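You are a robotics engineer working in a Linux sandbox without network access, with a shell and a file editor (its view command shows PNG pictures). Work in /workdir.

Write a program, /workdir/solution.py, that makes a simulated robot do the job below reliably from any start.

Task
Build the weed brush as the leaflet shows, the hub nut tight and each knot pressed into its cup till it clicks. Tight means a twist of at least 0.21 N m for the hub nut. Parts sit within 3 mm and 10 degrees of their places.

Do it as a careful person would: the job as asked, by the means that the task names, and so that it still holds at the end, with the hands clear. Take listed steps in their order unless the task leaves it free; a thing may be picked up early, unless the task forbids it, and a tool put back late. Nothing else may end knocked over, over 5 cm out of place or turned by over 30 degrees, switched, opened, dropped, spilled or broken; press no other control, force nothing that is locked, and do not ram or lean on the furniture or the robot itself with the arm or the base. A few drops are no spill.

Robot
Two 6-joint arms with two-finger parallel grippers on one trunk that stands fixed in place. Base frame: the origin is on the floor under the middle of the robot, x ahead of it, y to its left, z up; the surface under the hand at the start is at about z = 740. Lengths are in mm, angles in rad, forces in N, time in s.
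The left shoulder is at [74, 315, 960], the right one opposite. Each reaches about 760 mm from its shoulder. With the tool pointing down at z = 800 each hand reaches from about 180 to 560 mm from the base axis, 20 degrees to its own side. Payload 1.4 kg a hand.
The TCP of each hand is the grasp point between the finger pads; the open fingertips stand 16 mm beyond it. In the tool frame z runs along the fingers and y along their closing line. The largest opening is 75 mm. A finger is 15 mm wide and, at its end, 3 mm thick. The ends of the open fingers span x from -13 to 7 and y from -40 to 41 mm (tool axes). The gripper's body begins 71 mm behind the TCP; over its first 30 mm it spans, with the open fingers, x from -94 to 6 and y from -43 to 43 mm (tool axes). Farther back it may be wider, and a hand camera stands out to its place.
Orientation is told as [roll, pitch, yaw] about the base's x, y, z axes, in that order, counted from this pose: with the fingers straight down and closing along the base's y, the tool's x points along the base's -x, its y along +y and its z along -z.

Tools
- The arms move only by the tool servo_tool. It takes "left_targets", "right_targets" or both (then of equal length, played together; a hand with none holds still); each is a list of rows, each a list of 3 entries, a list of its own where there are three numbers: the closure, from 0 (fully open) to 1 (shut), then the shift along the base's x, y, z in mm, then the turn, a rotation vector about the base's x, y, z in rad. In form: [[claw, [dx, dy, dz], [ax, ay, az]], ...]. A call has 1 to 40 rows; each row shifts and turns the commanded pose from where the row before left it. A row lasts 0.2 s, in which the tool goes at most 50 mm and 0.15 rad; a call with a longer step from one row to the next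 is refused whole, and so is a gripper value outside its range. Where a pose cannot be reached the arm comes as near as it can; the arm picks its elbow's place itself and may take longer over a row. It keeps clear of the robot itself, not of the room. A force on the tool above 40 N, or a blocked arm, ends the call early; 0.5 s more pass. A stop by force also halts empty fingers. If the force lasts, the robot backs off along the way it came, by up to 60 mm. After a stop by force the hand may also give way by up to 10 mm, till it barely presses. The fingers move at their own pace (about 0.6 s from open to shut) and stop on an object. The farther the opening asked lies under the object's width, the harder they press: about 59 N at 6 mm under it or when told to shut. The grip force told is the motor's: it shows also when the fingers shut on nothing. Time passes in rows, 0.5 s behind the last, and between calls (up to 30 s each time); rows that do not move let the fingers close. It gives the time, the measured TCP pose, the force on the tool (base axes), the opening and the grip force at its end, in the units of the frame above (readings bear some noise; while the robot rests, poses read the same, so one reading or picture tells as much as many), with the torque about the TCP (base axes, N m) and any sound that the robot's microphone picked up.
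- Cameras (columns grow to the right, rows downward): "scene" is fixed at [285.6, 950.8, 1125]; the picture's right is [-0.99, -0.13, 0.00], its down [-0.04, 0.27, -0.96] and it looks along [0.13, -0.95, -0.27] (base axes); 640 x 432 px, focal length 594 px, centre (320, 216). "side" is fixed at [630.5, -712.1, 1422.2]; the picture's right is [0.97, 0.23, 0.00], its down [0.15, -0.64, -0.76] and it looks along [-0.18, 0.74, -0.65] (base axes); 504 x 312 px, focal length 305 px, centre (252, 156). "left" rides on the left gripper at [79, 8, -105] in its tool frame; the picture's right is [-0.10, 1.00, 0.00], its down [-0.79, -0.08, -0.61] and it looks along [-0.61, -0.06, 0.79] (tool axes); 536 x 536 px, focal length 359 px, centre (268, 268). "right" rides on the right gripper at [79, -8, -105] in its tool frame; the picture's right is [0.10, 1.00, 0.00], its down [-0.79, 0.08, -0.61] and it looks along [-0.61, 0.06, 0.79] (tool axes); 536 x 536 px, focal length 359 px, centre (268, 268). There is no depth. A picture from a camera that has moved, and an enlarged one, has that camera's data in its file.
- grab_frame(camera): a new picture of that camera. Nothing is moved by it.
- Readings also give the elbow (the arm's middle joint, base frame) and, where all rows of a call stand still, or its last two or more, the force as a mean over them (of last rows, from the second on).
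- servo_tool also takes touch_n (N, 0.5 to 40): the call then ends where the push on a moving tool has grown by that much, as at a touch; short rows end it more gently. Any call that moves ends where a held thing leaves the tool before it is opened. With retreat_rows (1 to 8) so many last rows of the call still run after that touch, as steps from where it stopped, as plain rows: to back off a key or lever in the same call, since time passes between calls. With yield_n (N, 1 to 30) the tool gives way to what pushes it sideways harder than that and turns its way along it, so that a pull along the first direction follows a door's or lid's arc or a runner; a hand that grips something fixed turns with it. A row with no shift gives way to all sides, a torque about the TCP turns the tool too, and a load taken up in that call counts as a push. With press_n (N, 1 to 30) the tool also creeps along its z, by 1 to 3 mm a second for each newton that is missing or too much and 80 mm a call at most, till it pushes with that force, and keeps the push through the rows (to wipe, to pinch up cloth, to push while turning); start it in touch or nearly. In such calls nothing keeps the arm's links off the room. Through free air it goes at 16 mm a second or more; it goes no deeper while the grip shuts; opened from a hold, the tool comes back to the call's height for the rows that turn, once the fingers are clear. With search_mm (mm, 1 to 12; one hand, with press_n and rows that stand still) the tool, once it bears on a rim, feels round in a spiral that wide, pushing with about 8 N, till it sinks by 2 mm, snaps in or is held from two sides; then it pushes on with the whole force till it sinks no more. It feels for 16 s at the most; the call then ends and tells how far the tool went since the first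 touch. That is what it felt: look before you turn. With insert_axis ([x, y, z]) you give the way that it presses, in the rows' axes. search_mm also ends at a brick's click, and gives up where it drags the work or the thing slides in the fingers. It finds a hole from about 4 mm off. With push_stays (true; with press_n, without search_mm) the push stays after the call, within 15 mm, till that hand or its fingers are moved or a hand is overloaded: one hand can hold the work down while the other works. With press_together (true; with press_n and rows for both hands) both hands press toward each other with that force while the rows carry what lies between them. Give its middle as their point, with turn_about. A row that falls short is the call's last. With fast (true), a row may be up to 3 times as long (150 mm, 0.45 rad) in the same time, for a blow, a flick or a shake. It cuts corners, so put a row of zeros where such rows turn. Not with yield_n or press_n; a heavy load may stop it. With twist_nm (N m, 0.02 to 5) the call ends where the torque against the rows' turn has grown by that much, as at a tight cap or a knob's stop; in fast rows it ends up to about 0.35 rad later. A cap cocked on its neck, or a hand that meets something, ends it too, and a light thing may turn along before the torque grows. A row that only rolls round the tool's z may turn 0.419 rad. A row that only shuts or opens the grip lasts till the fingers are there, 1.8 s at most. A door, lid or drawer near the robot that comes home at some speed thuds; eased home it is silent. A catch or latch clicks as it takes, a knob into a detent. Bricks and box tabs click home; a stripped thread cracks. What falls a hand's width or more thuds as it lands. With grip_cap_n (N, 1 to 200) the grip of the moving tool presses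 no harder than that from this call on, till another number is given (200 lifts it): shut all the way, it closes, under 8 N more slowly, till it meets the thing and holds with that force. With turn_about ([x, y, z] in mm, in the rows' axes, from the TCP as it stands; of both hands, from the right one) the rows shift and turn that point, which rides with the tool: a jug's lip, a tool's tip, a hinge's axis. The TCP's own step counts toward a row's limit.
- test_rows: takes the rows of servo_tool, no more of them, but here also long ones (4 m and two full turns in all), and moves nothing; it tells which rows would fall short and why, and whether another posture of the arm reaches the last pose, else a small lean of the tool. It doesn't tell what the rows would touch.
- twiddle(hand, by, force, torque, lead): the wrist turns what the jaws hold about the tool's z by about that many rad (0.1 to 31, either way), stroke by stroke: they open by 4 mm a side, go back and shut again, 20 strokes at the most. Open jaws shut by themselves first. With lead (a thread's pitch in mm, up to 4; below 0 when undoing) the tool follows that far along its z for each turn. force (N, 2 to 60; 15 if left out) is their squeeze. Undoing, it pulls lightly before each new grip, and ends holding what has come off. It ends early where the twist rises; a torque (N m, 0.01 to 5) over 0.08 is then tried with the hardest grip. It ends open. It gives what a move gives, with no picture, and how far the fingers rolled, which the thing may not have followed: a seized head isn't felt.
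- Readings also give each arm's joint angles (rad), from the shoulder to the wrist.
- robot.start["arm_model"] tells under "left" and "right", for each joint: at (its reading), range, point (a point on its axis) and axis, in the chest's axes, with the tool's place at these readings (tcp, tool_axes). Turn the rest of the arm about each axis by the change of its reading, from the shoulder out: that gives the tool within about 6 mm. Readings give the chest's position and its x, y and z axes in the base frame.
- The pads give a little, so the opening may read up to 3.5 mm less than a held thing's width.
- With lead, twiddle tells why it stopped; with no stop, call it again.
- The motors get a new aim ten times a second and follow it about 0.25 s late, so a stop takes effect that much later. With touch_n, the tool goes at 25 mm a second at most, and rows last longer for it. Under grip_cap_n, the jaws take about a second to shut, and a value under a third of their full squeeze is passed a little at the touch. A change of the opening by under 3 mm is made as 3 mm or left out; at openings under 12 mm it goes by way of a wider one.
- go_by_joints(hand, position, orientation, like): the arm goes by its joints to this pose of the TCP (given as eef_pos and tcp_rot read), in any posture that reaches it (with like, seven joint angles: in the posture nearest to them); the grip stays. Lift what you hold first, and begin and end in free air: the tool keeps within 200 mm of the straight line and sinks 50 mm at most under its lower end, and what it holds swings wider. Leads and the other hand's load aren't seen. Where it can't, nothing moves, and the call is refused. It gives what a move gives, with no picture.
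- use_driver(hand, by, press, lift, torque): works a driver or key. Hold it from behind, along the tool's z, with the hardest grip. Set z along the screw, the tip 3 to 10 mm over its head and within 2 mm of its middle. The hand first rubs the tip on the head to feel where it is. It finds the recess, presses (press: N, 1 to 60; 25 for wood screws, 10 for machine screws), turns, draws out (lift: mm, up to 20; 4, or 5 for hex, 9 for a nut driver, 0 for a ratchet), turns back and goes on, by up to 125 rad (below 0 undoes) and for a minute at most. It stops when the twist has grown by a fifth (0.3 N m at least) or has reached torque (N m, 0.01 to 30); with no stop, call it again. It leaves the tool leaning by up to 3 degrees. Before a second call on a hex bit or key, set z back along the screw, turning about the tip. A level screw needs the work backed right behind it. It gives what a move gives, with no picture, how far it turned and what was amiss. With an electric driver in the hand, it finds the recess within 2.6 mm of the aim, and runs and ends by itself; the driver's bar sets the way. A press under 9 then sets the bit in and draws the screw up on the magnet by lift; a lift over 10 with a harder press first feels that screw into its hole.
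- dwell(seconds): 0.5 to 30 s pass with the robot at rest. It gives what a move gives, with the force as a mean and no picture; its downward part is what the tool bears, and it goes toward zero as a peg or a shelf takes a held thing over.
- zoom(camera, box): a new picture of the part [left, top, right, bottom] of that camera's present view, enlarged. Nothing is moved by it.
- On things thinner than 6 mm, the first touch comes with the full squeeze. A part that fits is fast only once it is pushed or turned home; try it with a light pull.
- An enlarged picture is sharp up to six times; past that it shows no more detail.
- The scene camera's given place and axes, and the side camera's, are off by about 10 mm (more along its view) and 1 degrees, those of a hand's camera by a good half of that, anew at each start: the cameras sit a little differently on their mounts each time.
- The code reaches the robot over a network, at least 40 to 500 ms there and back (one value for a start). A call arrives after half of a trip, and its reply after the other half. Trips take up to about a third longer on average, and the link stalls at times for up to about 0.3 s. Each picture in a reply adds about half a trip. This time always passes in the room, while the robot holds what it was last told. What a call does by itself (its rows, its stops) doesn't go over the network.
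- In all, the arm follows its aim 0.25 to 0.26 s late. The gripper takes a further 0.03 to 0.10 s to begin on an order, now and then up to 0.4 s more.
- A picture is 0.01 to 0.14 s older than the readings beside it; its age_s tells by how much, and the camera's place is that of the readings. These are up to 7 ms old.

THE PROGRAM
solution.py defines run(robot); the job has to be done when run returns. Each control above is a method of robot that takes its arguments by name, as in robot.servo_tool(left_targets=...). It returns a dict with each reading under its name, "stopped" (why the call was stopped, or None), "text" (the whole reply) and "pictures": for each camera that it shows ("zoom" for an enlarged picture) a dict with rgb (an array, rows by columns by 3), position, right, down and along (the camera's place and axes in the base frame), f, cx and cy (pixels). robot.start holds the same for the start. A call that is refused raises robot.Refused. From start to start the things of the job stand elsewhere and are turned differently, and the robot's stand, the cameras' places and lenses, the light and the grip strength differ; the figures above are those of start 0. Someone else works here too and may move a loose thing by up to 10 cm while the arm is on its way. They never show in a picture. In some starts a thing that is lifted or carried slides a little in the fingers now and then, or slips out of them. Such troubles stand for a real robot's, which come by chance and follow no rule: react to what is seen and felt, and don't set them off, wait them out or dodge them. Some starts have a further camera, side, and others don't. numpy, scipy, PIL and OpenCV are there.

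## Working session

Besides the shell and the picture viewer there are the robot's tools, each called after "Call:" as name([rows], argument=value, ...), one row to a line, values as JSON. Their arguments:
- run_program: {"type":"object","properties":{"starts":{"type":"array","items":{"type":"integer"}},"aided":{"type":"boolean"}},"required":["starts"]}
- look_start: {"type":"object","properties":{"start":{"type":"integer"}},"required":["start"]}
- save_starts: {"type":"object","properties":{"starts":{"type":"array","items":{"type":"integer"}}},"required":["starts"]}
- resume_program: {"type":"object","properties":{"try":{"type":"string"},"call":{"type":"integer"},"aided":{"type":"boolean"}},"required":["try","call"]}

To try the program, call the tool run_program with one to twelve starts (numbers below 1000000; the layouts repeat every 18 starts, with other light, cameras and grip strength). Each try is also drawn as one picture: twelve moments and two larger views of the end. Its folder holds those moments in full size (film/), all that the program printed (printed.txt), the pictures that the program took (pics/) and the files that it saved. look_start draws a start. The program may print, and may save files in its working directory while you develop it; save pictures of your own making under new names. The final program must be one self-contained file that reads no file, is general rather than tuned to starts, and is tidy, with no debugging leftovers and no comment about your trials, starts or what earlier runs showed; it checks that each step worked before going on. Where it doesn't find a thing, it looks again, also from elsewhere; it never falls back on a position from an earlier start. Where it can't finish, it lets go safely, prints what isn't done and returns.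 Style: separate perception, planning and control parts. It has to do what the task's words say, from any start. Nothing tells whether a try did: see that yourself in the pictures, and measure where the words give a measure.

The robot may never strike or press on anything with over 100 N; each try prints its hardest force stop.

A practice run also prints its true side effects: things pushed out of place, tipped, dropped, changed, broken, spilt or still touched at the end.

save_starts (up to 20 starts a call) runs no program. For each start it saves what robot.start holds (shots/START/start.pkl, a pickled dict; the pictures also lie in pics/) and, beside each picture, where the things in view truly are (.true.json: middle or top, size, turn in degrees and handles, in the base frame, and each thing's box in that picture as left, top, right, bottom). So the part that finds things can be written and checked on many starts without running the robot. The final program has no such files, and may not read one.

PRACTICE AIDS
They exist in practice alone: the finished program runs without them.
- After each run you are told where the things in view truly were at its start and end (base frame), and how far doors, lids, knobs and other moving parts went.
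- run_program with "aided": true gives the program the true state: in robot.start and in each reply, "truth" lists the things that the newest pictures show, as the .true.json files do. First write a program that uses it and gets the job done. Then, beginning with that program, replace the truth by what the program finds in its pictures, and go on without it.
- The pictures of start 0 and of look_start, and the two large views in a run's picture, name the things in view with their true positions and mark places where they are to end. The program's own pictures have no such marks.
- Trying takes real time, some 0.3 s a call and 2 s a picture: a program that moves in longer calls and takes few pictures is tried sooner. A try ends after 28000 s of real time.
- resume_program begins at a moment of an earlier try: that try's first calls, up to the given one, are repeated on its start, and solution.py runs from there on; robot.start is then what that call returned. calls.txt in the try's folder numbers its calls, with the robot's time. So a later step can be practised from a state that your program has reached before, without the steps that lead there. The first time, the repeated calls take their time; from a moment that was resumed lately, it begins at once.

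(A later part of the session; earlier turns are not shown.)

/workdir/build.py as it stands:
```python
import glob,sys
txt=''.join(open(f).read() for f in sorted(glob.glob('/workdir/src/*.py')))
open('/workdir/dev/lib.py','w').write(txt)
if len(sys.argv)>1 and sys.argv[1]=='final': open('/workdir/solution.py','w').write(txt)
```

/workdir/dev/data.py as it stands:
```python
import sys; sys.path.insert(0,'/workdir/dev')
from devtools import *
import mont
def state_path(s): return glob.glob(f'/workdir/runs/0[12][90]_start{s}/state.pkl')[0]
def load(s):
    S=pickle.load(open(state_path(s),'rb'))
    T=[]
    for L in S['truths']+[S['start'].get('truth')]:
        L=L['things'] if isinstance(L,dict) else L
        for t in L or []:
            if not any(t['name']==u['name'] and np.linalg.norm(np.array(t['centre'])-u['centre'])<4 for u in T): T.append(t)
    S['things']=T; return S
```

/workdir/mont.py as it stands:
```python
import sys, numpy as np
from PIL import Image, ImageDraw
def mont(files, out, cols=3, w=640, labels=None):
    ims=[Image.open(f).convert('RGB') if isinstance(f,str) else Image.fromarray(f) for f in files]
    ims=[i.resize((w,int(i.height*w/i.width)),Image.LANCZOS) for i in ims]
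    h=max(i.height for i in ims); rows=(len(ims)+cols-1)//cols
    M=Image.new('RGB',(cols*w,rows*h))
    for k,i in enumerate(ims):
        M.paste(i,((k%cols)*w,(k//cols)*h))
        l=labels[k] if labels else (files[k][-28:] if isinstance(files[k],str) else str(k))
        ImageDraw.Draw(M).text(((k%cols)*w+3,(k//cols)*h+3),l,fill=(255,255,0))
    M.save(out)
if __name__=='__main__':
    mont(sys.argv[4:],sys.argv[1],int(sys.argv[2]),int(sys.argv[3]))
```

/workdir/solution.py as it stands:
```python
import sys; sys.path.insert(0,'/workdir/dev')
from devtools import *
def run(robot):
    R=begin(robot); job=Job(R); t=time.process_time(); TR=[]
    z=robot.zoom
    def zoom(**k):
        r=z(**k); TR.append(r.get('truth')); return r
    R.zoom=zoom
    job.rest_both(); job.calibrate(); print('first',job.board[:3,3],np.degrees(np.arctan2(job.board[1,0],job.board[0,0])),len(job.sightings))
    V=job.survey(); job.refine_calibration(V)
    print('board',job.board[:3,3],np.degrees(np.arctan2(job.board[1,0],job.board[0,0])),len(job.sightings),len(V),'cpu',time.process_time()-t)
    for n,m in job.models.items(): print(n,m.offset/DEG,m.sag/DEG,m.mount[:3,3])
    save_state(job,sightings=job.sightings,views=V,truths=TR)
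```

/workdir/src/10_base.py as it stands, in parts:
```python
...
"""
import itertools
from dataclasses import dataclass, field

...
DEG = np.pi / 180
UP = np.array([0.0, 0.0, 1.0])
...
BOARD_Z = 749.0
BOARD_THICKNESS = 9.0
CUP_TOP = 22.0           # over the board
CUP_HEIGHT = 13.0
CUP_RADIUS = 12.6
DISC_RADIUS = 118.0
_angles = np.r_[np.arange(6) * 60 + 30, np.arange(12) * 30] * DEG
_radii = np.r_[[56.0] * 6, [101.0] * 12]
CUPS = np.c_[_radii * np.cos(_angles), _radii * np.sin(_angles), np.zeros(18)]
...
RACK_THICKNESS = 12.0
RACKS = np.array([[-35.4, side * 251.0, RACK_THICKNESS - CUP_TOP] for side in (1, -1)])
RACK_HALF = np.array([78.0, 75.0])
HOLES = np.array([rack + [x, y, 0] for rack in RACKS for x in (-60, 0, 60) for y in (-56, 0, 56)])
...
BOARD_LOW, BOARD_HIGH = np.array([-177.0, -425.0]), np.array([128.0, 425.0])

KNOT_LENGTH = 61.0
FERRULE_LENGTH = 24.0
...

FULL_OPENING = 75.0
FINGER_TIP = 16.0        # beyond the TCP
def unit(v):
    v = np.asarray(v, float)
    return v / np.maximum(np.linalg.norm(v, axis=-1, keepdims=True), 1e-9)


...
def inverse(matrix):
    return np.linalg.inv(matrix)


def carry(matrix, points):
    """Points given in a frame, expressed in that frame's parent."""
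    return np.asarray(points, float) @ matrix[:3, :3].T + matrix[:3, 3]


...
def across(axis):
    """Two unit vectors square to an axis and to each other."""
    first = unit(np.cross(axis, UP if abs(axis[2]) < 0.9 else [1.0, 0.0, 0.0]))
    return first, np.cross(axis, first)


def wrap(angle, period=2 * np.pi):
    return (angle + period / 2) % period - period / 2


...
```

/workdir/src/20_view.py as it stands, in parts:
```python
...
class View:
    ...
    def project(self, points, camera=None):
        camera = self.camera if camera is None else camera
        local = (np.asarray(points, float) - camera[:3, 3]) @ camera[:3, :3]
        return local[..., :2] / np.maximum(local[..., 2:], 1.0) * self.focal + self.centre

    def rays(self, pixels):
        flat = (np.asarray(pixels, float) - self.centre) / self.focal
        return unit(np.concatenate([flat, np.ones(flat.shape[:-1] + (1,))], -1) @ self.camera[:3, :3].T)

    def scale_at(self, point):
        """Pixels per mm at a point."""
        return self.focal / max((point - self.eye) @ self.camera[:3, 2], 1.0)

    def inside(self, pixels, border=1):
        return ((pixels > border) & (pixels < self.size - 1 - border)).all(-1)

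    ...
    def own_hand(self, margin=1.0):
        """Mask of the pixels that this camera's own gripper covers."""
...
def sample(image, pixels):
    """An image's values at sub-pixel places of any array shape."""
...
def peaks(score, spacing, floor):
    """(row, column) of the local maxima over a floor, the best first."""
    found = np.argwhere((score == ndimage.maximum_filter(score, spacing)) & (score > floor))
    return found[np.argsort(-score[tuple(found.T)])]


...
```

View /workdir/tmp/a.png

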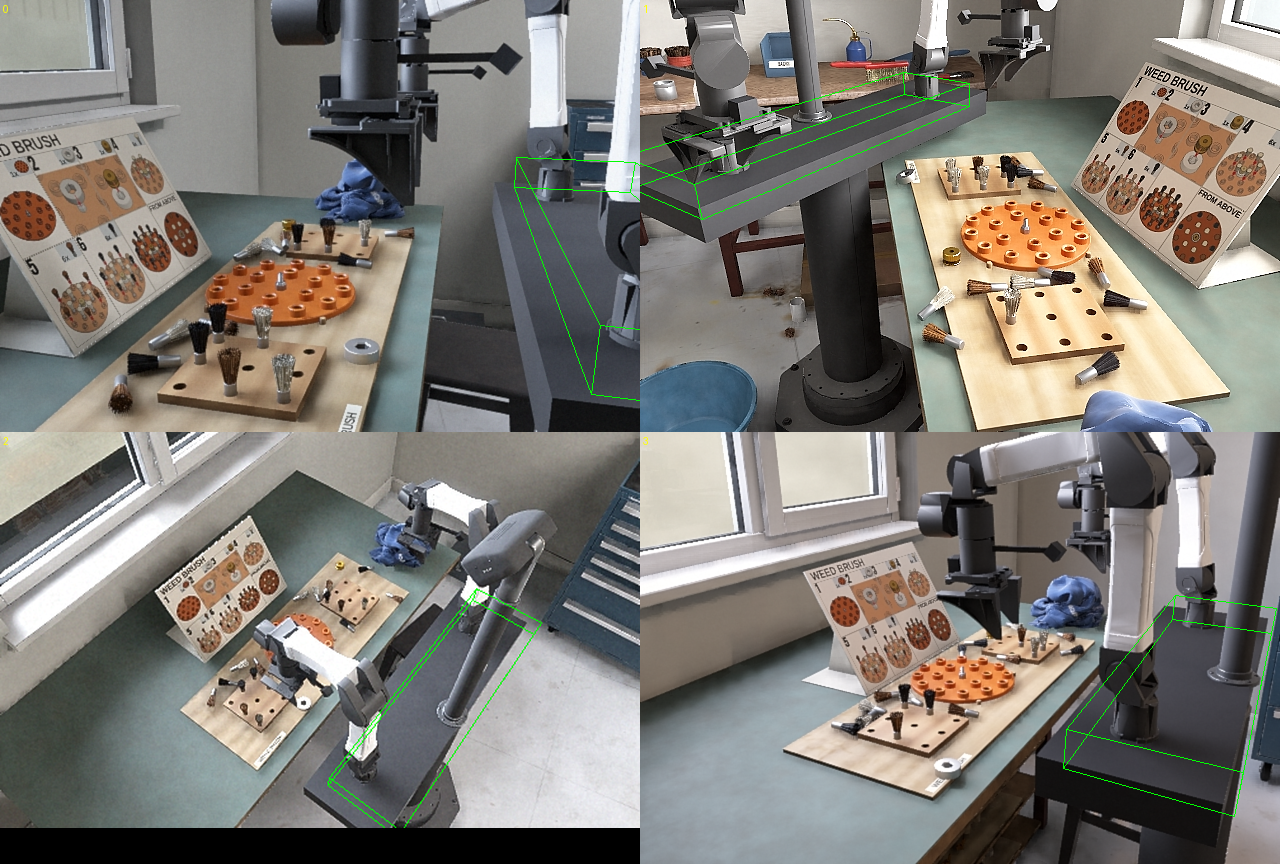

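```bash
cd /workdir; python3 - <<'E'
p='src/10_base.py'; t=open(p).read()
old=t[t.index('KNOT_LENGTH ='):t.index('FULL_OPENING')]
t=t.replace(old,'''PEG = np.array([88.0, 88.0])

# Outlines of the parts, which are all round: (height over the foot, radius).
OUTLINES = {"knot": np.array([[0, 7], [24, 7], [61, 12.5]]),
            "hub": np.array([[0, 22], [15, 22.0]]),
            "nut": np.array([[0, 15], [21, 15.0]])}
COLOURS = ("white", "brown", "black")

''')
open(p,'w').write(t)
open('src/15_bench.py','w').write('''

# ---- the parts and the bench as solids -----------------------------------------------

def corner_distance(*gaps):
    """Signed distance to a solid, from the signed gaps to its faces along square directions."""
    return np.sqrt(sum(np.maximum(gap, 0) ** 2 for gap in gaps)) + np.minimum(functools.reduce(np.maximum, gaps), 0)


def round_distance(shape, foot, axis, points):
    """Signed distance of points from a round part."""
    heights, radii = OUTLINES[shape].T
    offset = points - foot
    height = offset @ axis
    radius = np.sqrt(np.maximum((offset ** 2).sum(-1) - height ** 2, 0))
    return corner_distance(radius - np.interp(height, heights, radii), abs(height - heights[-1] / 2) - heights[-1] / 2)


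@dataclass(eq=False)
class Part:
    """A part where it was last seen. Its axis runs from its foot (a knot's ferrule) to its head."""
    shape: str
    foot: np.ndarray
    axis: np.ndarray
    colour: str = ""
    corner: np.ndarray = None    # the hub: direction of a corner of its hexagon
    fitted: bool = False
    failures: int = 0

    @property
    def name(self):
        return f"{self.colour} {self.shape}".strip()

    @property
    def length(self):
        return OUTLINES[self.shape][-1, 0]

    @property
    def middle(self):
        return self.at(self.length / 2)

    def at(self, height):
        return self.foot + np.multiply.outer(height, self.axis)

    def distance(self, points):
        return round_distance(self.shape, self.foot, self.axis, points)

    def surface(self, step=8.0, around=10):
        """Points on the part's side."""
        heights = np.linspace(0, self.length, int(np.ceil(self.length / step)) + 1)
        angles = np.arange(around) * 2 * np.pi / around
        ring = np.c_[np.cos(angles), np.sin(angles)] @ np.array(across(self.axis))
        radii = np.interp(heights, *OUTLINES[self.shape].T)
        return (self.at(heights)[:, None] + radii[:, None, None] * ring).reshape(-1, 3)

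    def moved(self, motion):
        """A copy that a rigid motion has carried along."""
        corner = None if self.corner is None else motion[:3, :3] @ self.corner
        return replace(self, foot=carry(motion, self.foot), axis=motion[:3, :3] @ self.axis, corner=corner)

    def take_pose(self, other):
        self.foot, self.axis, self.corner = other.foot, other.axis, other.corner


class Bench:
    """The board and the disc as they stand, and the parts that are not in a hand."""

    def __init__(self, board):
        self.board, self.disc = board, board.copy()
        self.parts = []

    @property
    def marks(self):
        return np.r_[carry(self.disc, CUPS), carry(self.board, HOLES)]

    def on_board(self, points):
        """Points in the board's axes: x, y and the height over the board."""
        local = carry(inverse(self.board), points)
        return local[..., 0], local[..., 1], local[..., 2] + CUP_TOP

    def ground(self, points):
        """Signed distance from the table and the board."""
        x, y, z = self.on_board(points)
        middle, half = (BOARD_HIGH + BOARD_LOW) / 2, (BOARD_HIGH - BOARD_LOW) / 2
        return np.minimum(z + BOARD_THICKNESS, corner_distance(abs(x - middle[0]) - half[0], abs(y) - half[1], z))

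    def fixture(self, points):
        """Signed distance from the racks, the pegs and the disc with its cups and spindle."""
        x, y, z = self.on_board(points)
        rack = corner_distance(abs(x - RACKS[0, 0]) - RACK_HALF[0], abs(abs(y) - RACKS[0, 1]) - RACK_HALF[1],
                               z - RACK_THICKNESS)
        peg = corner_distance(np.hypot(abs(x) - PEG[0], abs(y) - PEG[1]) - 4, z - 11)
        local = carry(inverse(self.disc), points)
        radius, angle = np.hypot(local[..., 0], local[..., 1]), np.arctan2(local[..., 1], local[..., 0])
        inner = radius < 78.5
        ring = np.where(inner, 56.0, 101.0)
        apart = np.where(inner, wrap(angle - np.pi / 6, np.pi / 3), wrap(angle, np.pi / 6))
        to_cup = np.sqrt(np.maximum(radius ** 2 + ring ** 2 - 2 * radius * ring * np.cos(apart), 0))
        return functools.reduce(np.minimum, [
            rack, peg, corner_distance(radius - DISC_RADIUS, z - CUP_TOP + CUP_HEIGHT),
            corner_distance(to_cup - CUP_RADIUS, z - CUP_TOP), corner_distance(radius - 9, z - SPINDLE_TOP)])

    def surroundings(self, points):
        """Distance from the leaflet, from whatever lies beyond the board's ends, and from the robot's trunk."""
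        x, y, z = self.on_board(points)
        leaflet = corner_distance((145 + 0.45 * z - x) / 1.1, abs(y) - 260, z - 260)
        beyond = corner_distance(455 + 0.15 * z - abs(y), z - 130)
        trunk = corner_distance(points[..., 0] - 155, abs(points[..., 1]) - 430, abs(points[..., 2] - 830) - 35)
        return functools.reduce(np.minimum, [leaflet, beyond, trunk])

    def support(self, points):
        """Signed distance from all that a part can rest on."""
        return np.minimum(self.ground(points), self.fixture(points))

    def others(self, points, but=(), reach=25.0):
        """Signed distance from the parts, up to a reach."""
        flat = points.reshape(-1, 3)
        distance = np.full(len(flat), reach)
        low, high = flat.min(0), flat.max(0)
        for part in self.parts:
            middle, radius = part.middle, part.length / 2 + 22 + reach
            if part not in but and (middle + radius > low).all() and (middle - radius < high).all():
                near = np.flatnonzero(((flat - middle) ** 2).sum(1) < radius ** 2)
                distance[near] = np.minimum(distance[near], part.distance(flat[near]))
        return distance.reshape(points.shape[:-1])
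''')
p='src/10_base.py'; t=open(p).read()
t=t.replace('import itertools\nfrom dataclasses import dataclass, field','import functools\nimport itertools\nfrom dataclasses import dataclass, replace')
t=t.replace('DISC_RADIUS = 118.0\n','DISC_RADIUS = 118.0\nSPINDLE_TOP = 40.0       # over the board\n')
open(p,'w').write(t)
open('src/30_parts.py','w').write('''

# ---- the parts: what a picture shows, and how well a part's pose explains it ----------

EDGE, STREAK, GRAIN, HOLE, BRASS = range(5)


class Cues:
    """What each pixel of a view tells: oriented edges, bristles' streaks, grain and colour."""

    def __init__(self, view, near, hidden=None):
        self.view = view
        scale = view.scale_at(near)
        logs = view.logs(max(0.28 * scale, 0.6))
        red, green, blue = np.moveaxis(logs, -1, 0)
        light = logs.mean(-1)
        tones = np.stack([light, 1.5 * (blue - red), 1.5 * (green - (red + blue) / 2)], -1)
        dx, dy = (cv2.Sobel(tones, -1, *order) * (scale / 8) for order in ((1, 0), (0, 1)))
        power, cosine, sine = dx ** 2 + dy ** 2, dx ** 2 - dy ** 2, 2 * dx * dy
        visible = ((view.own_hand(1.5) if hidden is None else hidden) == 0).astype(np.float32)
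        noise = np.percentile(power[..., 0][visible > 0], 30)
        fine = power[..., 0] + 0.003 + 10 * noise
        strong = power.sum(-1) + 0.3 * np.sqrt(power.sum(-1)) + 0.003 + 10 * noise
        brass = np.clip((green - blue - 0.6 * (red - green) - 0.3) / 0.3, -1, 1)
        self.layers = np.stack([cosine.sum(-1) / strong, sine.sum(-1) / strong, cosine[..., 0] / fine,
                                sine[..., 0] / fine, power[..., 0] / fine, light, brass], -1)
        self.visible, self.scale = visible, scale
        self.blurred = {}

    def at(self, pixels, blur):
        """The layers at pixels, blurred by so many mm, and whether the pixels show the scene."""
        if blur not in self.blurred:
            layers = cv2.GaussianBlur(self.layers, (0, 0), blur * self.scale)
            self.blurred[blur] = (layers[..., :4].copy(), np.dstack([layers[..., 4:], self.visible]))
        oriented, plain = (sample(image, pixels) for image in self.blurred[blur])
        return oriented, plain[..., :3], plain[..., 3] * self.view.inside(pixels)


class Probes:
    """Points on and round a part where a picture must show a certain cue.

    They are given in axes that turn with the viewer: across the part, toward the viewer and along the part.
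    """

    def __init__(self, widest):
        self.widest = widest
        self.rows = []

    def add(self, cue, weight, level, points, tangents, normals, other=None, flat=False):
        """A group of probes that share a weight; they count where the cue passes a level."""
        points = np.reshape(points, (-1, 3))
        for row in zip(points, *(np.broadcast_to(part, points.shape) for part in
                                 (tangents, normals, normals if other is None else other))):
            self.rows.append(np.r_[np.concatenate(row), cue, weight / len(points), level, flat])
        table = np.array(self.rows, np.float32)
        self.points, self.tangents, self.normals, self.other = np.split(table[:, :12], 4, axis=1)
        self.cue, self.weight, self.level, self.flat = table[:, 12:].T

    def rim(self, weight, height, radius, cap, count=14):
        outward, tangents = ring(np.arange(count) * 360 / count + 5)
        self.add(EDGE, weight, 0.05, radius * outward + height * UP, tangents, outward, cap * UP if cap else None)

    def flanks(self, cue, weight, level, heights, radii):
        points = [[sign * radius, 0, height] for sign in (1, -1) for height, radius in np.broadcast(heights, radii)]
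        self.add(cue, weight, level, points, UP, np.zeros(3))

    def face(self, cue, weight, level, height, radii, cap):
        points = np.concatenate([radius * ring(np.arange(0, 360, 45) + 7 * radius)[0] for radius in radii])
        self.add(cue, weight, level, points + height * UP, [1, 0, 0], cap * UP, flat=True)

    def seen(self, cosine):
        """Each probe's weight for viewers at angles to the part's axis, given by their cosines."""
        sine = np.sqrt(np.maximum(1 - cosine ** 2, 1e-6))
        toward = np.stack([0 * sine, sine, cosine], -1)
        facing = np.maximum(toward @ self.normals.T, toward @ self.other.T)
        length = np.sqrt(np.maximum(1 - (toward @ self.tangents.T) ** 2, 0))
        share = np.where(self.flat > 0, np.maximum(facing, 0), length * np.clip(1 + 8 * facing, 0, 1))
        height, radius = self.widest
        travel = (height - self.points[:, 2]) * (sine / np.maximum(cosine, 0.01))[:, None]
        behind = np.hypot(self.points[:, 0], self.points[:, 1] + travel) - radius
        return self.weight * share * np.where(self.points[:, 2] < height - 1, np.clip(1 + behind / 2, 0, 1), 1)


def ring(degrees):
    """Outward and tangential directions round the z axis."""
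    cosine, sine = np.cos(np.multiply(degrees, DEG)), np.sin(np.multiply(degrees, DEG))
    return np.c_[cosine, sine, 0 * sine], np.c_[-sine, cosine, 0 * sine]


def knot_probes():
    probes = Probes((61, 12.5))
    heights, radii = OUTLINES["knot"].T
    grid = np.array(list(itertools.product(np.linspace(26.5, 58.5, 8), np.linspace(20, 160, 7))))
    outward = ring(grid[:, 1])[0]
    probes.add(STREAK, 5.0, 0.12, np.interp(grid[:, :1], heights, radii - 0.8) * outward + grid[:, :1] * UP,
               unit(UP + 0.149 * outward), unit(outward - 0.149 * UP), flat=True)
    probes.face(GRAIN, 2.5, 0.35, 60, (3, 6.5, 10), 1)
    around = np.linspace(30, 58, 5)
    probes.flanks(GRAIN, -1.0, 0.3, around, np.interp(around, heights, radii) + 3)
    outward, tangents = ring(np.arange(0, 360, 22.5) + 11)
    probes.add(GRAIN, -2.0, 0.3, 15 * outward + 64 * UP, tangents, -np.sign(outward[:, 1:2]) * UP)
    probes.flanks(EDGE, 4.0, 0.05, np.linspace(2, 22, 7), 7)
    probes.rim(2.5, 0.2, 6.8, -1)
    probes.rim(2.5, 24, 7, 0)
    grid = np.array(list(itertools.product(np.linspace(3, 21, 5), (60, 90, 120))))
    outward, tangents = ring(grid[:, 1])
    probes.add(GRAIN, -0.8, 0.35, 7 * outward + grid[:, :1] * UP, tangents, outward, flat=True)
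    return probes


def hub_probes():
    probes = Probes((15, 22))
    probes.rim(6.0, 15, 21.8, 1, 28)
    probes.rim(3.0, 0, 22, -1, 20)
    probes.flanks(EDGE, 1.0, 0.05, (4, 8, 12), 22)
    outward, tangents = ring(np.arange(0, 360, 15) + 4)
    probes.add(EDGE, 4.0, 0.05, 9.6 * outward + 15 * UP, tangents, UP)
    probes.face(GRAIN, -2.0, 0.15, 15, (14, 18.5), 1)
    probes.face(BRASS, -0.5, -0.8, 15, (16,), 1)
    return probes


def nut_probes():
    probes = Probes((21, 15))
    probes.rim(5.0, 21, 14.8, 1, 24)
    probes.rim(2.0, 0, 15, -1, 20)
    probes.rim(1.0, 9, 15, 0, 16)
    probes.flanks(EDGE, 1.5, 0.05, (11, 15, 19), 15)
    outward, tangents = ring(np.arange(0, 360, 30))
    for height, cap in ((21, 1), (0, -1)):
        probes.add(EDGE, 3.0, 0.05, 4 * outward + height * UP, tangents, cap * UP)
        probes.face(BRASS, 1.0, 0.0, height, (8, 12), cap)
    grid = np.array(list(itertools.product((12, 18), (40, 70, 110, 140))))
    outward, tangents = ring(grid[:, 1])
    probes.add(BRASS, 1.5, 0.0, 15 * outward + grid[:, :1] * UP, tangents, outward, flat=True)
    return probes


PROBES = {"knot": knot_probes(), "hub": hub_probes(), "nut": nut_probes()}


def evidence(shape, feet, axes, cues, blur):
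    """For poses of a part: the sum of what speaks for each in some pictures, and the weight of what was seen."""
    probes = PROBES[shape]
    total, seen = np.zeros(len(feet)), np.zeros(len(feet))
    middles = feet + axes * OUTLINES[shape][-1, 0] / 2
    for cue in cues:
        view = cue.view
        rows = np.flatnonzero(view.inside(view.project(middles), -20 * cue.scale))
        if not len(rows):
            continue
        toward, axis = unit(view.eye - middles[rows]), axes[rows]
        sideways = unit(np.cross(toward, axis))
        frame = (np.stack([sideways, np.cross(axis, sideways), axis], 1) @ view.camera[:3, :3]).astype(np.float32)
        points = probes.points @ frame + ((feet[rows] - view.eye) @ view.camera[:3, :3]).astype(np.float32)[:, None]
        tangents = probes.tangents @ frame
        flat = points[..., :2] / np.maximum(points[..., 2:], 1)
        x, y = np.moveaxis(tangents[..., :2] - flat * tangents[..., 2:], -1, 0)
        oriented, plain, shown = cue.at(flat * view.focal + view.centre.astype(np.float32), blur)
        square = x ** 2 + y ** 2 + 1e-9
        cosine, sine = (y ** 2 - x ** 2) / square, -2 * x * y / square
        values = np.select([probes.cue == EDGE, probes.cue == STREAK, probes.cue == GRAIN],
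                           [(oriented[..., 0] * cosine + oriented[..., 1] * sine) * (1 + blur),
                            oriented[..., 2] * cosine + oriented[..., 3] * sine, plain[..., 0]], plain[..., 2])
        weights = probes.seen((toward * axis).sum(1)) * shown
        total[rows] += (weights * (values - probes.level)).sum(1)
        seen[rows] += abs(weights).sum(1)
    return total, seen


def end_gaps(bench, shape, feet, axes):
    """How far the lowest point of each end of a part lies over what could carry it."""
    (_, foot_radius), (length, head_radius) = OUTLINES[shape][[0, -1]]
    down = axes * axes[:, 2:] - UP
    down /= np.maximum(np.linalg.norm(down, axis=1, keepdims=True), 0.2)
    return bench.support(np.array([feet + foot_radius * down, feet + length * axes + head_radius * down]))


def in_socket(bench, feet, axes):
    """Whether knots stand in a rack's hole or a cup."""
    apart = np.linalg.norm(feet[:, None, :2] - bench.marks[:, :2], axis=2).min(1)
    return (apart < 5) & (axes[:, 2] > 0.95)


def restless(bench, shape, feet, axes):
    """A penalty for poses in which a part would float or lie inside the bench."""
    gaps = end_gaps(bench, shape, feet, axes)
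    sunk = np.minimum(gaps.min(0) + 1, 0)
    lifted = np.maximum(gaps.min(0) - 1, 0)
    if shape == "knot":
        socket = in_socket(bench, feet, axes)
        sunk = np.where(socket, np.minimum(feet[:, 2] - BOARD_Z + 1, 0), sunk)
    return np.minimum(0.03 * sunk ** 2, 3) + 0.8 * (1 - np.exp(-(lifted / 6) ** 2))


def climb(score, foot, axis, pivot, spread, rounds=7, count=90):
    """The pose of the highest score near a first one, by sampling ever closer; spread is in (mm, rad)."""
    random = np.random.default_rng(0)
    basis = np.array(across(axis))
    mean, root = np.zeros(5), np.diag([spread[0]] * 3 + [spread[1]] * 2)

    def poses(x):
        axes = unit(axis + x[:, 3:] @ basis)
        return foot + pivot * (axis - axes) + x[:, :3], axes

    for _ in range(rounds):
        steps = random.standard_normal((count // 2, 5)) @ root.T
        trials = mean + np.r_[steps, -steps]
        best = trials[np.argsort(-score(*poses(trials)))[:count // 7]]
        root = np.linalg.cholesky(0.75 * (best - mean).T @ (best - mean) / len(best) + 0.15 * root @ root.T)
        mean = best.mean(0)
    return tuple(part[0] for part in poses(mean[None]))


def showing(cues, point, border=-15):
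    return [cue for cue in cues if cue.view.inside(cue.view.project(point), border * cue.scale)]


def resting_score(bench, shape, cues, blur):
    def score(feet, axes):
        return evidence(shape, feet, axes, cues, blur)[0] / len(cues) ** 0.5 - restless(bench, shape, feet, axes)
    return score


def quality(part, cues):
    """How clearly pictures show a part at its pose; what is plainly there gets over 0.2."""
    total, seen = evidence(part.shape, part.foot[None], part.axis[None], cues, 0.5)
    return total[0] / (seen[0] + 4)


def refined(bench, part, cues, coarse=True):
    """A resting part's pose, fitted to pictures from a first guess."""
    cues = showing(cues, part.middle)
    foot, axis = part.foot, part.axis
    for blur, spread in ((1.5, (2.5, 0.12)), (0.5, (0.8, 0.04)))[0 if coarse else 1:]:
        foot, axis = climb(resting_score(bench, part.shape, cues, blur), foot, axis, part.length / 2, spread)
    return replace(part, foot=foot, axis=axis)


def search_grid(bench, step, heights):
    """Points over the board and the table round it: an array of x, y and height."""
    x, y, z = np.meshgrid(np.arange(-235, 146, step), np.arange(-460, 461, step), heights, indexing="ij")
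    return carry(bench.board, np.stack([x, y, z - CUP_TOP], -1))


def pooled(grid, cues, layer, blur):
    """A plain layer's mean over the views that show each point."""
    total, count = np.zeros(grid.shape[:-1]), np.zeros(grid.shape[:-1])
    for cue in cues:
        near = cue.view.inside(cue.view.project(grid[:, :, grid.shape[2] // 2]), -40 * cue.scale)
        if near.any():
            _, plain, shown = cue.at(cue.view.project(grid[near]), blur)
            total[near] += plain[..., layer] * shown
            count[near] += shown
    return total / (count + 0.4)


def knot_guesses(bench, head, cues):
    """The few most likely poses of a knot whose bristles are near a point."""
    random = np.random.default_rng(0)
    heading, slope = random.uniform(0, 2 * np.pi, 900), random.normal(0.09, 0.08, 900)
    slope[:200] = np.arcsin(random.uniform(-0.6, 1, 200))
    slope[:80] = np.pi / 2 - random.uniform(0, 0.05, 80)
    slope[:10] *= -1
    axes = np.c_[np.cos(slope) * np.cos(heading), np.cos(slope) * np.sin(heading), np.sin(slope)]
    feet = head + random.normal(0, 2.5, (900, 3)) - axes * random.uniform(36, 56, (900, 1))
    settled = end_gaps(bench, "knot", feet, axes).min(0)
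    feet[80:, 2] -= np.clip(settled[80:], -10, 12)
    scores = resting_score(bench, "knot", cues, 1.5)(feet, axes)
    guesses = []
    for index in np.argsort(-scores)[:60]:
        if scores[index] > max(0.6 * scores.max(), 0) and all(guess.axis @ axes[index] < 0.85 for guess in guesses):
            guesses.append(Part("knot", feet[index], axes[index]))
    return guesses[:3]


def overlap(first, second):
    """How deep two parts' axes lie in each other."""
    return -min(a.distance(b.at(np.linspace(3, b.length - 3, 12))).min() for a, b in ((first, second), (second, first)))


def find_knots(bench, cues, least=0.12):
    """Knots that some pictures show and that the bench doesn't list yet, the clearest first."""
    grid = search_grid(bench, 4.0, np.arange(0, 77, 4.0))
    bristles = pooled(grid, cues, 0, 4.0) * (bench.surroundings(grid) > 0) * (bench.others(grid) > 2)
    heads = [grid[tuple(index)] for index in peaks(bristles, (5, 5, 7), 0.33)[:90]]
    found = []
    for head in heads:
        if any(score > 0.22 and part.distance(head) < 1 for score, part in found):
            continue
        near = showing(cues, head)
        for guess in knot_guesses(bench, head, near):
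            part = refined(bench, guess, near)
            found.append((quality(part, near) - 0.05 * restless(bench, "knot", part.foot[None], part.axis[None])[0], part))
    kept = []
    for score, part in sorted(found, key=lambda entry: -entry[0]):
        if score > least and all(overlap(part, other) < 0 for other in kept + bench.parts):
            part.score = score
            kept.append(part)
    return kept
''')
E
python3 build.py; cat >> dev/data.py <<'E'
def draw(im,v,p,col=(0,255,0)):
    H,R=OUTLINES[p.shape].T; e=unit(v.eye-p.middle); u=unit(np.cross(e,p.axis)); w=np.cross(p.axis,u); a=np.linspace(0,2*np.pi,24)
    def pl(P): cv2.polylines(im,[np.clip(v.project(P)*16,-1e6,1e6).astype(np.int32)],False,col,1,cv2.LINE_AA,4)
    for h,r in zip(H,R): pl(p.at(h)+r*(np.outer(np.cos(a),u)+np.outer(np.sin(a),w)))
    for sg in (1,-1): pl(p.at(H)+sg*np.outer(R,u))
def crop(v,c,half,size=160,parts=(),col=(0,255,0)):
    import copy; u=v.project(c); h=half*v.scale_at(c); k=size/2/h
    w=copy.copy(v); w.focal=v.focal*k; w.centre=(v.centre-u)*k+size/2
    im=cv2.warpAffine(v.rgb,np.array([[k,0,size/2-u[0]*k],[0,k,size/2-u[1]*k]]),(size,size))
    for p in parts: draw(im,w,p,col)
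    return im
def cues_of(S):
    B=S['disc']
    out=[]
    for v in S['views']:
        r=v.rays(v.size/2); c=v.eye+r*(BOARD_Z+10-v.eye[2])/r[2]; out.append(Cues(v,c))
    return out
E
cat > tmp/det.py <<'E'
import sys; sys.path.insert(0,'/workdir/dev')
from data import *
from multiprocessing import Pool
def one(s):
    cv2.setNumThreads(1)
    S=load(s); t=time.process_time(); b=Bench(S['disc']); C=cues_of(S); K=find_knots(b,C,least=0.03)
    T=[t_ for t_ in S['things'] if 'knot' in t_['name']]; TC=np.array([t_['centre'] for t_ in T])+[.8,0,.4]
    M=np.array([k.middle for k in K]); D=np.linalg.norm(M[:,None]-TC,axis=2); e=D.min(0)
    sc=np.array([k.score for k in K])
    print(s,'t=%.0f'%(time.process_time()-t),'n',len(K),'scores',sc[[0,8,15,16,17]],'next',sc[18:21],'err med %.1f max %.1f'%(np.median(e),e.max()),'miss',[(T[i]['name'][:3],T[i]['centre'],T[i]['tilt'],round(e[i],1),int(D[:,i].argmin())) for i in range(len(T)) if e[i]>2.5 or D[:,i].argmin()>17],flush=True)
    pickle.dump(K,open(f'tmp/knots{s}.pkl','wb'))
if __name__=='__main__':
    with Pool(2) as p: p.map(one,[int(a) for a in sys.argv[1:]] or range(18,36),1)
E
cat py; time ./py tmp/det.py 18 19 20 34
```

```text
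#!/bin/bash
cd /workdir; PYTHONPATH=/workdir/dev:/workdir:$PYTHONPATH exec python3 "$@"
19 t=26 n 62 scores [0.34 0.26 0.22 0.21 0.2 ] next [0.2  0.2  0.19] err med 3.3 max 11.8 miss [('whi', [541.0, 181.0, 758.0], 85, np.float64(9.6), 25), ('whi', [586.0, 255.0, 758.0], 85, np.float64(1.9), 18), ('whi', [572.0, 294.0, 758.0], 85, np.float64(9.3), 7), ('whi', [410.0, -165.0, 779.0], 0, np.float64(3.2), 8), ('bro', [470.0, 337.0, 779.0], 0, np.float64(4.8), 14), ('bro', [470.0, -221.0, 779.0], 0, np.float64(11.8), 2), ('bro', [401.0, -360.0, 758.0], 85, np.float64(3.4), 3), ('bla', [530.0, 225.0, 779.0], 0, np.float64(7.9), 0), ('bla', [470.0, 225.0, 780.0], 0, np.float64(8.4), 11)]
18 t=30 n 71 scores [0.34 0.27 0.21 0.2  0.19] next [0.18 0.18 0.17] err med 5.6 max 34.7 miss [('whi', [600.0, 222.0, 758.0], 85, np.float64(2.9), 7), ('whi', [470.0, 224.0, 779.0], 0, np.float64(8.9), 11), ('whi', [410.0, 337.0, 779.0], 0, np.float64(4.1), 15), ('whi', [580.0, -171.0, 758.0], 85, np.float64(22.1), 18), ('whi', [410.0, -221.0, 779.0], 0, np.float64(7.7), 10), ('bro', [552.0, 180.0, 758.0], 85, np.float64(3.1), 2), ('bro', [591.0, 357.0, 758.0], 85, np.float64(4.5), 4), ('bro', [470.0, 337.0, 779.0], 0, np.float64(6.6), 1), ('bro', [470.0, -165.0, 779.0], 0, np.float64(8.7), 5), ('bro', [353.0, -330.0, 758.0], 85, np.float64(3.4), 12), ('bla', [530.0, 225.0, 779.0], 0, np.float64(7.0), 3), ('bla', [530.0, 281.0, 779.0], 0, np.float64(34.7), 27)]
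20 t=29 n 64 scores [0.4  0.26 0.22 0.21 0.21] next [0.2  0.19 0.19] err med 4.3 max 63.5 miss [('whi', [395.0, 138.0, 758.0], 85, np.float64(63.5), 19), ('whi', [534.0, 245.0, 758.0], 85, np.float64(4.9), 13), ('whi', [541.0, -249.0, 758.0], 85, np.float64(3.8), 17), ('whi', [542.0, -204.0, 758.0], 85, np.float64(11.7), 27), ('whi', [402.0, -365.0, 758.0], 85, np.float64(3.4), 7), ('bro', [331.0, 190.0, 779.0], 0, np.float64(3.4), 18), ('bro', [323.0, 288.0, 758.0], 85, np.float64(4.8), 0), ('bro', [503.0, -161.0, 758.0], 85, np.float64(3.5), 9), ('bro', [476.0, -410.0, 758.0], 85, np.float64(11.6), 16), ('bla', [420.0, 288.0, 779.0], 0, np.float64(5.0), 5), ('bla', [480.0, 231.0, 779.0], 0, np.float64(31.5), 38)]
34 t=27 n 68 scores [0.33 0.27 0.21 0.2  0.2 ] next [0.2  0.19 0.19] err med 4.8 max 21.3 miss [('whi', [343.0, 25.0, 779.0], 0, np.float64(8.8), 14), ('whi', [303.0, 64.0, 779.0], 0, np.float64(7.8), 16), ('whi', [385.0, 67.0, 779.0], 0, np.float64(21.3), 62), ('whi', [634.0, -186.0, 758.0], 85, np.float64(3.6), 20), ('whi', [658.0, -291.0, 779.0], 0, np.float64(11.5), 2), ('whi', [541.0, -313.0, 754.0], 75, np.float64(4.4), 18), ('bro', [346.0, 107.0, 779.0], 0, np.float64(7.2), 4), ('bro', [382.0, 230.0, 758.0], 85, np.float64(2.7), 3), ('bro', [715.0, -99.0, 758.0], 85, np.float64(5.2), 11), ('bro', [597.0, -367.0, 755.0], 95, np.float64(2.9), 6), ('bla', [428.0, 110.0, 779.0], 0, np.float64(13.3), 1)]
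real	0m57.762s
user	1m49.524s
sys	0m3.307s
```

```bash
cd /workdir; cat > tmp/t.py <<'E'
import sys; sys.path.insert(0,'/workdir/dev')
from data import *
ims=[]
for s,i in ((20,16),(18,4),(19,7)):
    S=load(s); C=cues_of(S); c=C[i]; K=pickle.load(open(f'tmp/knots{s}.pkl','rb')); im=c.view.rgb.copy()
    for k in K[:25]: draw(im,c.view,k)
    L=c.layers; g=lambda a:np.repeat((np.clip(a,0,1)*255).astype(np.uint8)[...,None],3,2)
    def ori(x,y): return cv2.cvtColor(np.dstack([(np.arctan2(y,x)/np.pi*90+90),0*x+255,np.hypot(x,y)*255]).astype(np.uint8),cv2.COLOR_HSV2RGB)
    ims+=[im,ori(L[...,0],L[...,1]),ori(L[...,2],L[...,3]),g(cv2.GaussianBlur(L[...,4],(0,0),c.scale*1.5))]; print(c.scale)
mont.mont(ims,'tmp/a.png',4,480)
E
./py tmp/t.py
```

```text
2.0328360529718377
2.060494817370158
2.03397594010601
```

View /workdir/tmp/a.png

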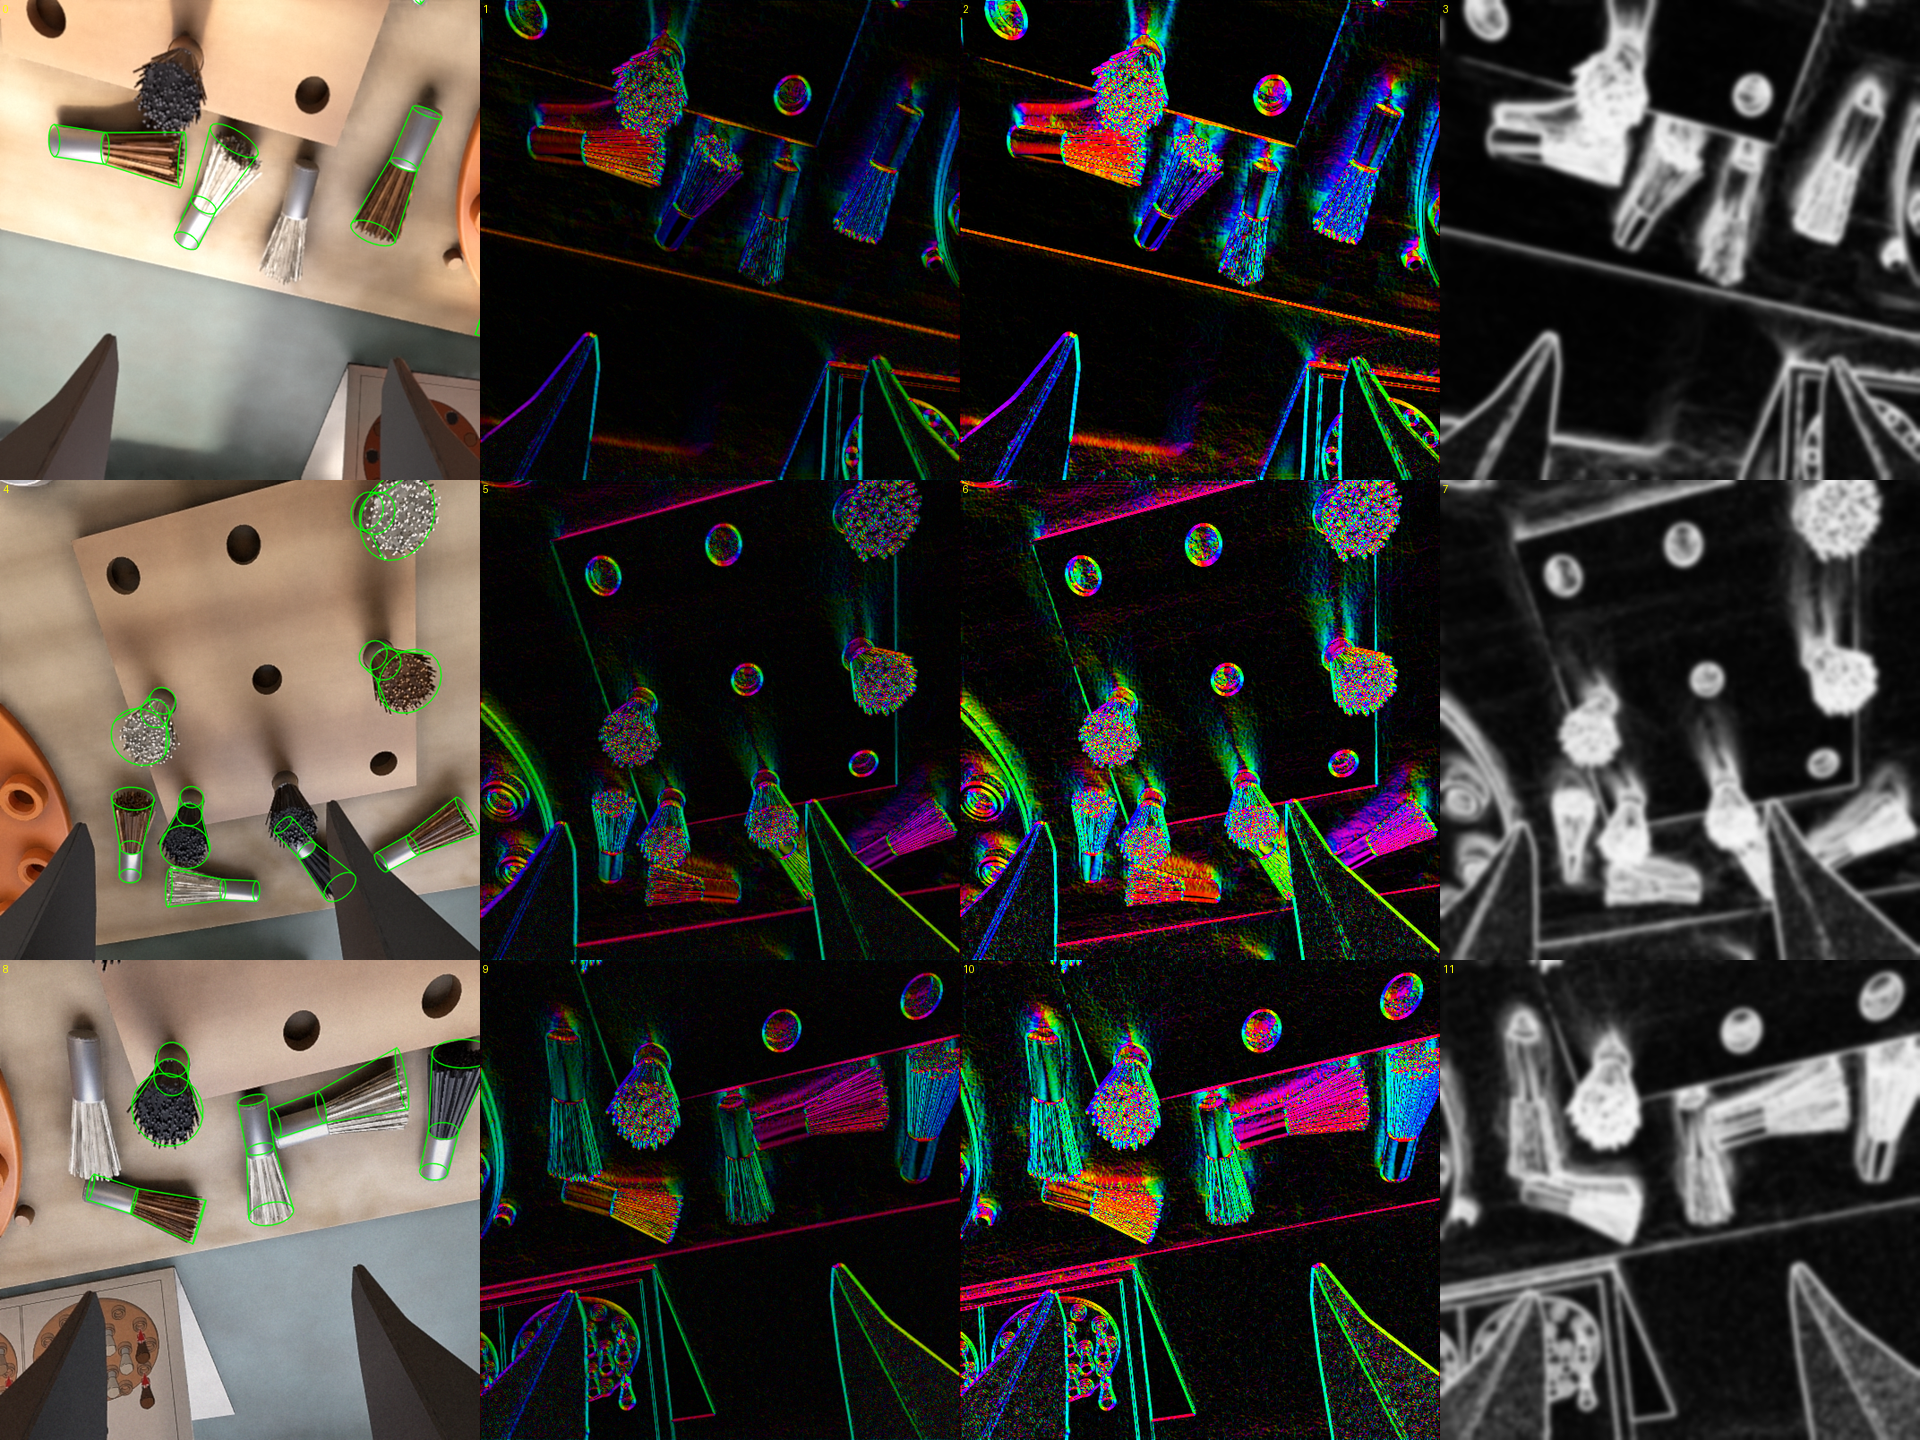

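```bash
cd /workdir; cat > tmp/t.py <<'E'
import sys; sys.path.insert(0,'/workdir/dev')
from data import *
ims=[]
for s,i in ((20,16),(18,4),(19,7),(34,13),(25,16),(30,3)):
    S=load(s); v=S['views'][i]; scale=2.04
    logs=v.logs(0.55); light=logs.mean(-1)
    k=lambda d:cv2.getStructuringElement(cv2.MORPH_ELLIPSE,(int(d*scale)|1,)*2)
    tex=cv2.morphologyEx(light,cv2.MORPH_CLOSE,k(3.2))-cv2.morphologyEx(light,cv2.MORPH_OPEN,k(3.2))
    noise=np.percentile(tex,40); 
    t2=cv2.morphologyEx(cv2.morphologyEx(tex,cv2.MORPH_CLOSE,k(1.5)),cv2.MORPH_OPEN,k(3.5))
    gr=np.clip((t2-1.5*noise)/(0.1+2*noise),0,1)
    red,green,blue=np.moveaxis(logs,-1,0)
    tones=np.stack([light,1.5*(blue-red),1.5*(green-(red+blue)/2)],-1); tones-=cv2.GaussianBlur(tones,(0,0),1.2*scale)
    dx,dy=(cv2.Sobel(tones,-1,*o)*(scale/8) for o in ((1,0),(0,1)))
    P=(dx**2+dy**2).sum(-1); n2=np.percentile(P,40); d=P+0.002+8*n2
    g=lambda a:np.repeat((np.clip(a,0,1)*255).astype(np.uint8)[...,None],3,2)
    def ori(x,y): return cv2.cvtColor(np.dstack([(np.arctan2(y,x)/np.pi*90+90),0*x+255,np.hypot(x,y)*255]).astype(np.uint8),cv2.COLOR_HSV2RGB)
    ch=blue-red; ch=ch-np.median(ch)
    ims+=[v.rgb,g(gr),ori((dx**2-dy**2).sum(-1)/d,2*(dx*dy).sum(-1)/d),g(0.5+ch/0.8)]; print(noise,n2)
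mont.mont(ims,'tmp/a.png',4,330)
E
./py tmp/t.py
```

```text
0.004901886 0.00015219806
0.01093483 0.00044823362
0.017787457 0.00072563544
0.003991127 0.00013249737
0.021411896 0.00087603094
0.009346485 0.0004928836
```

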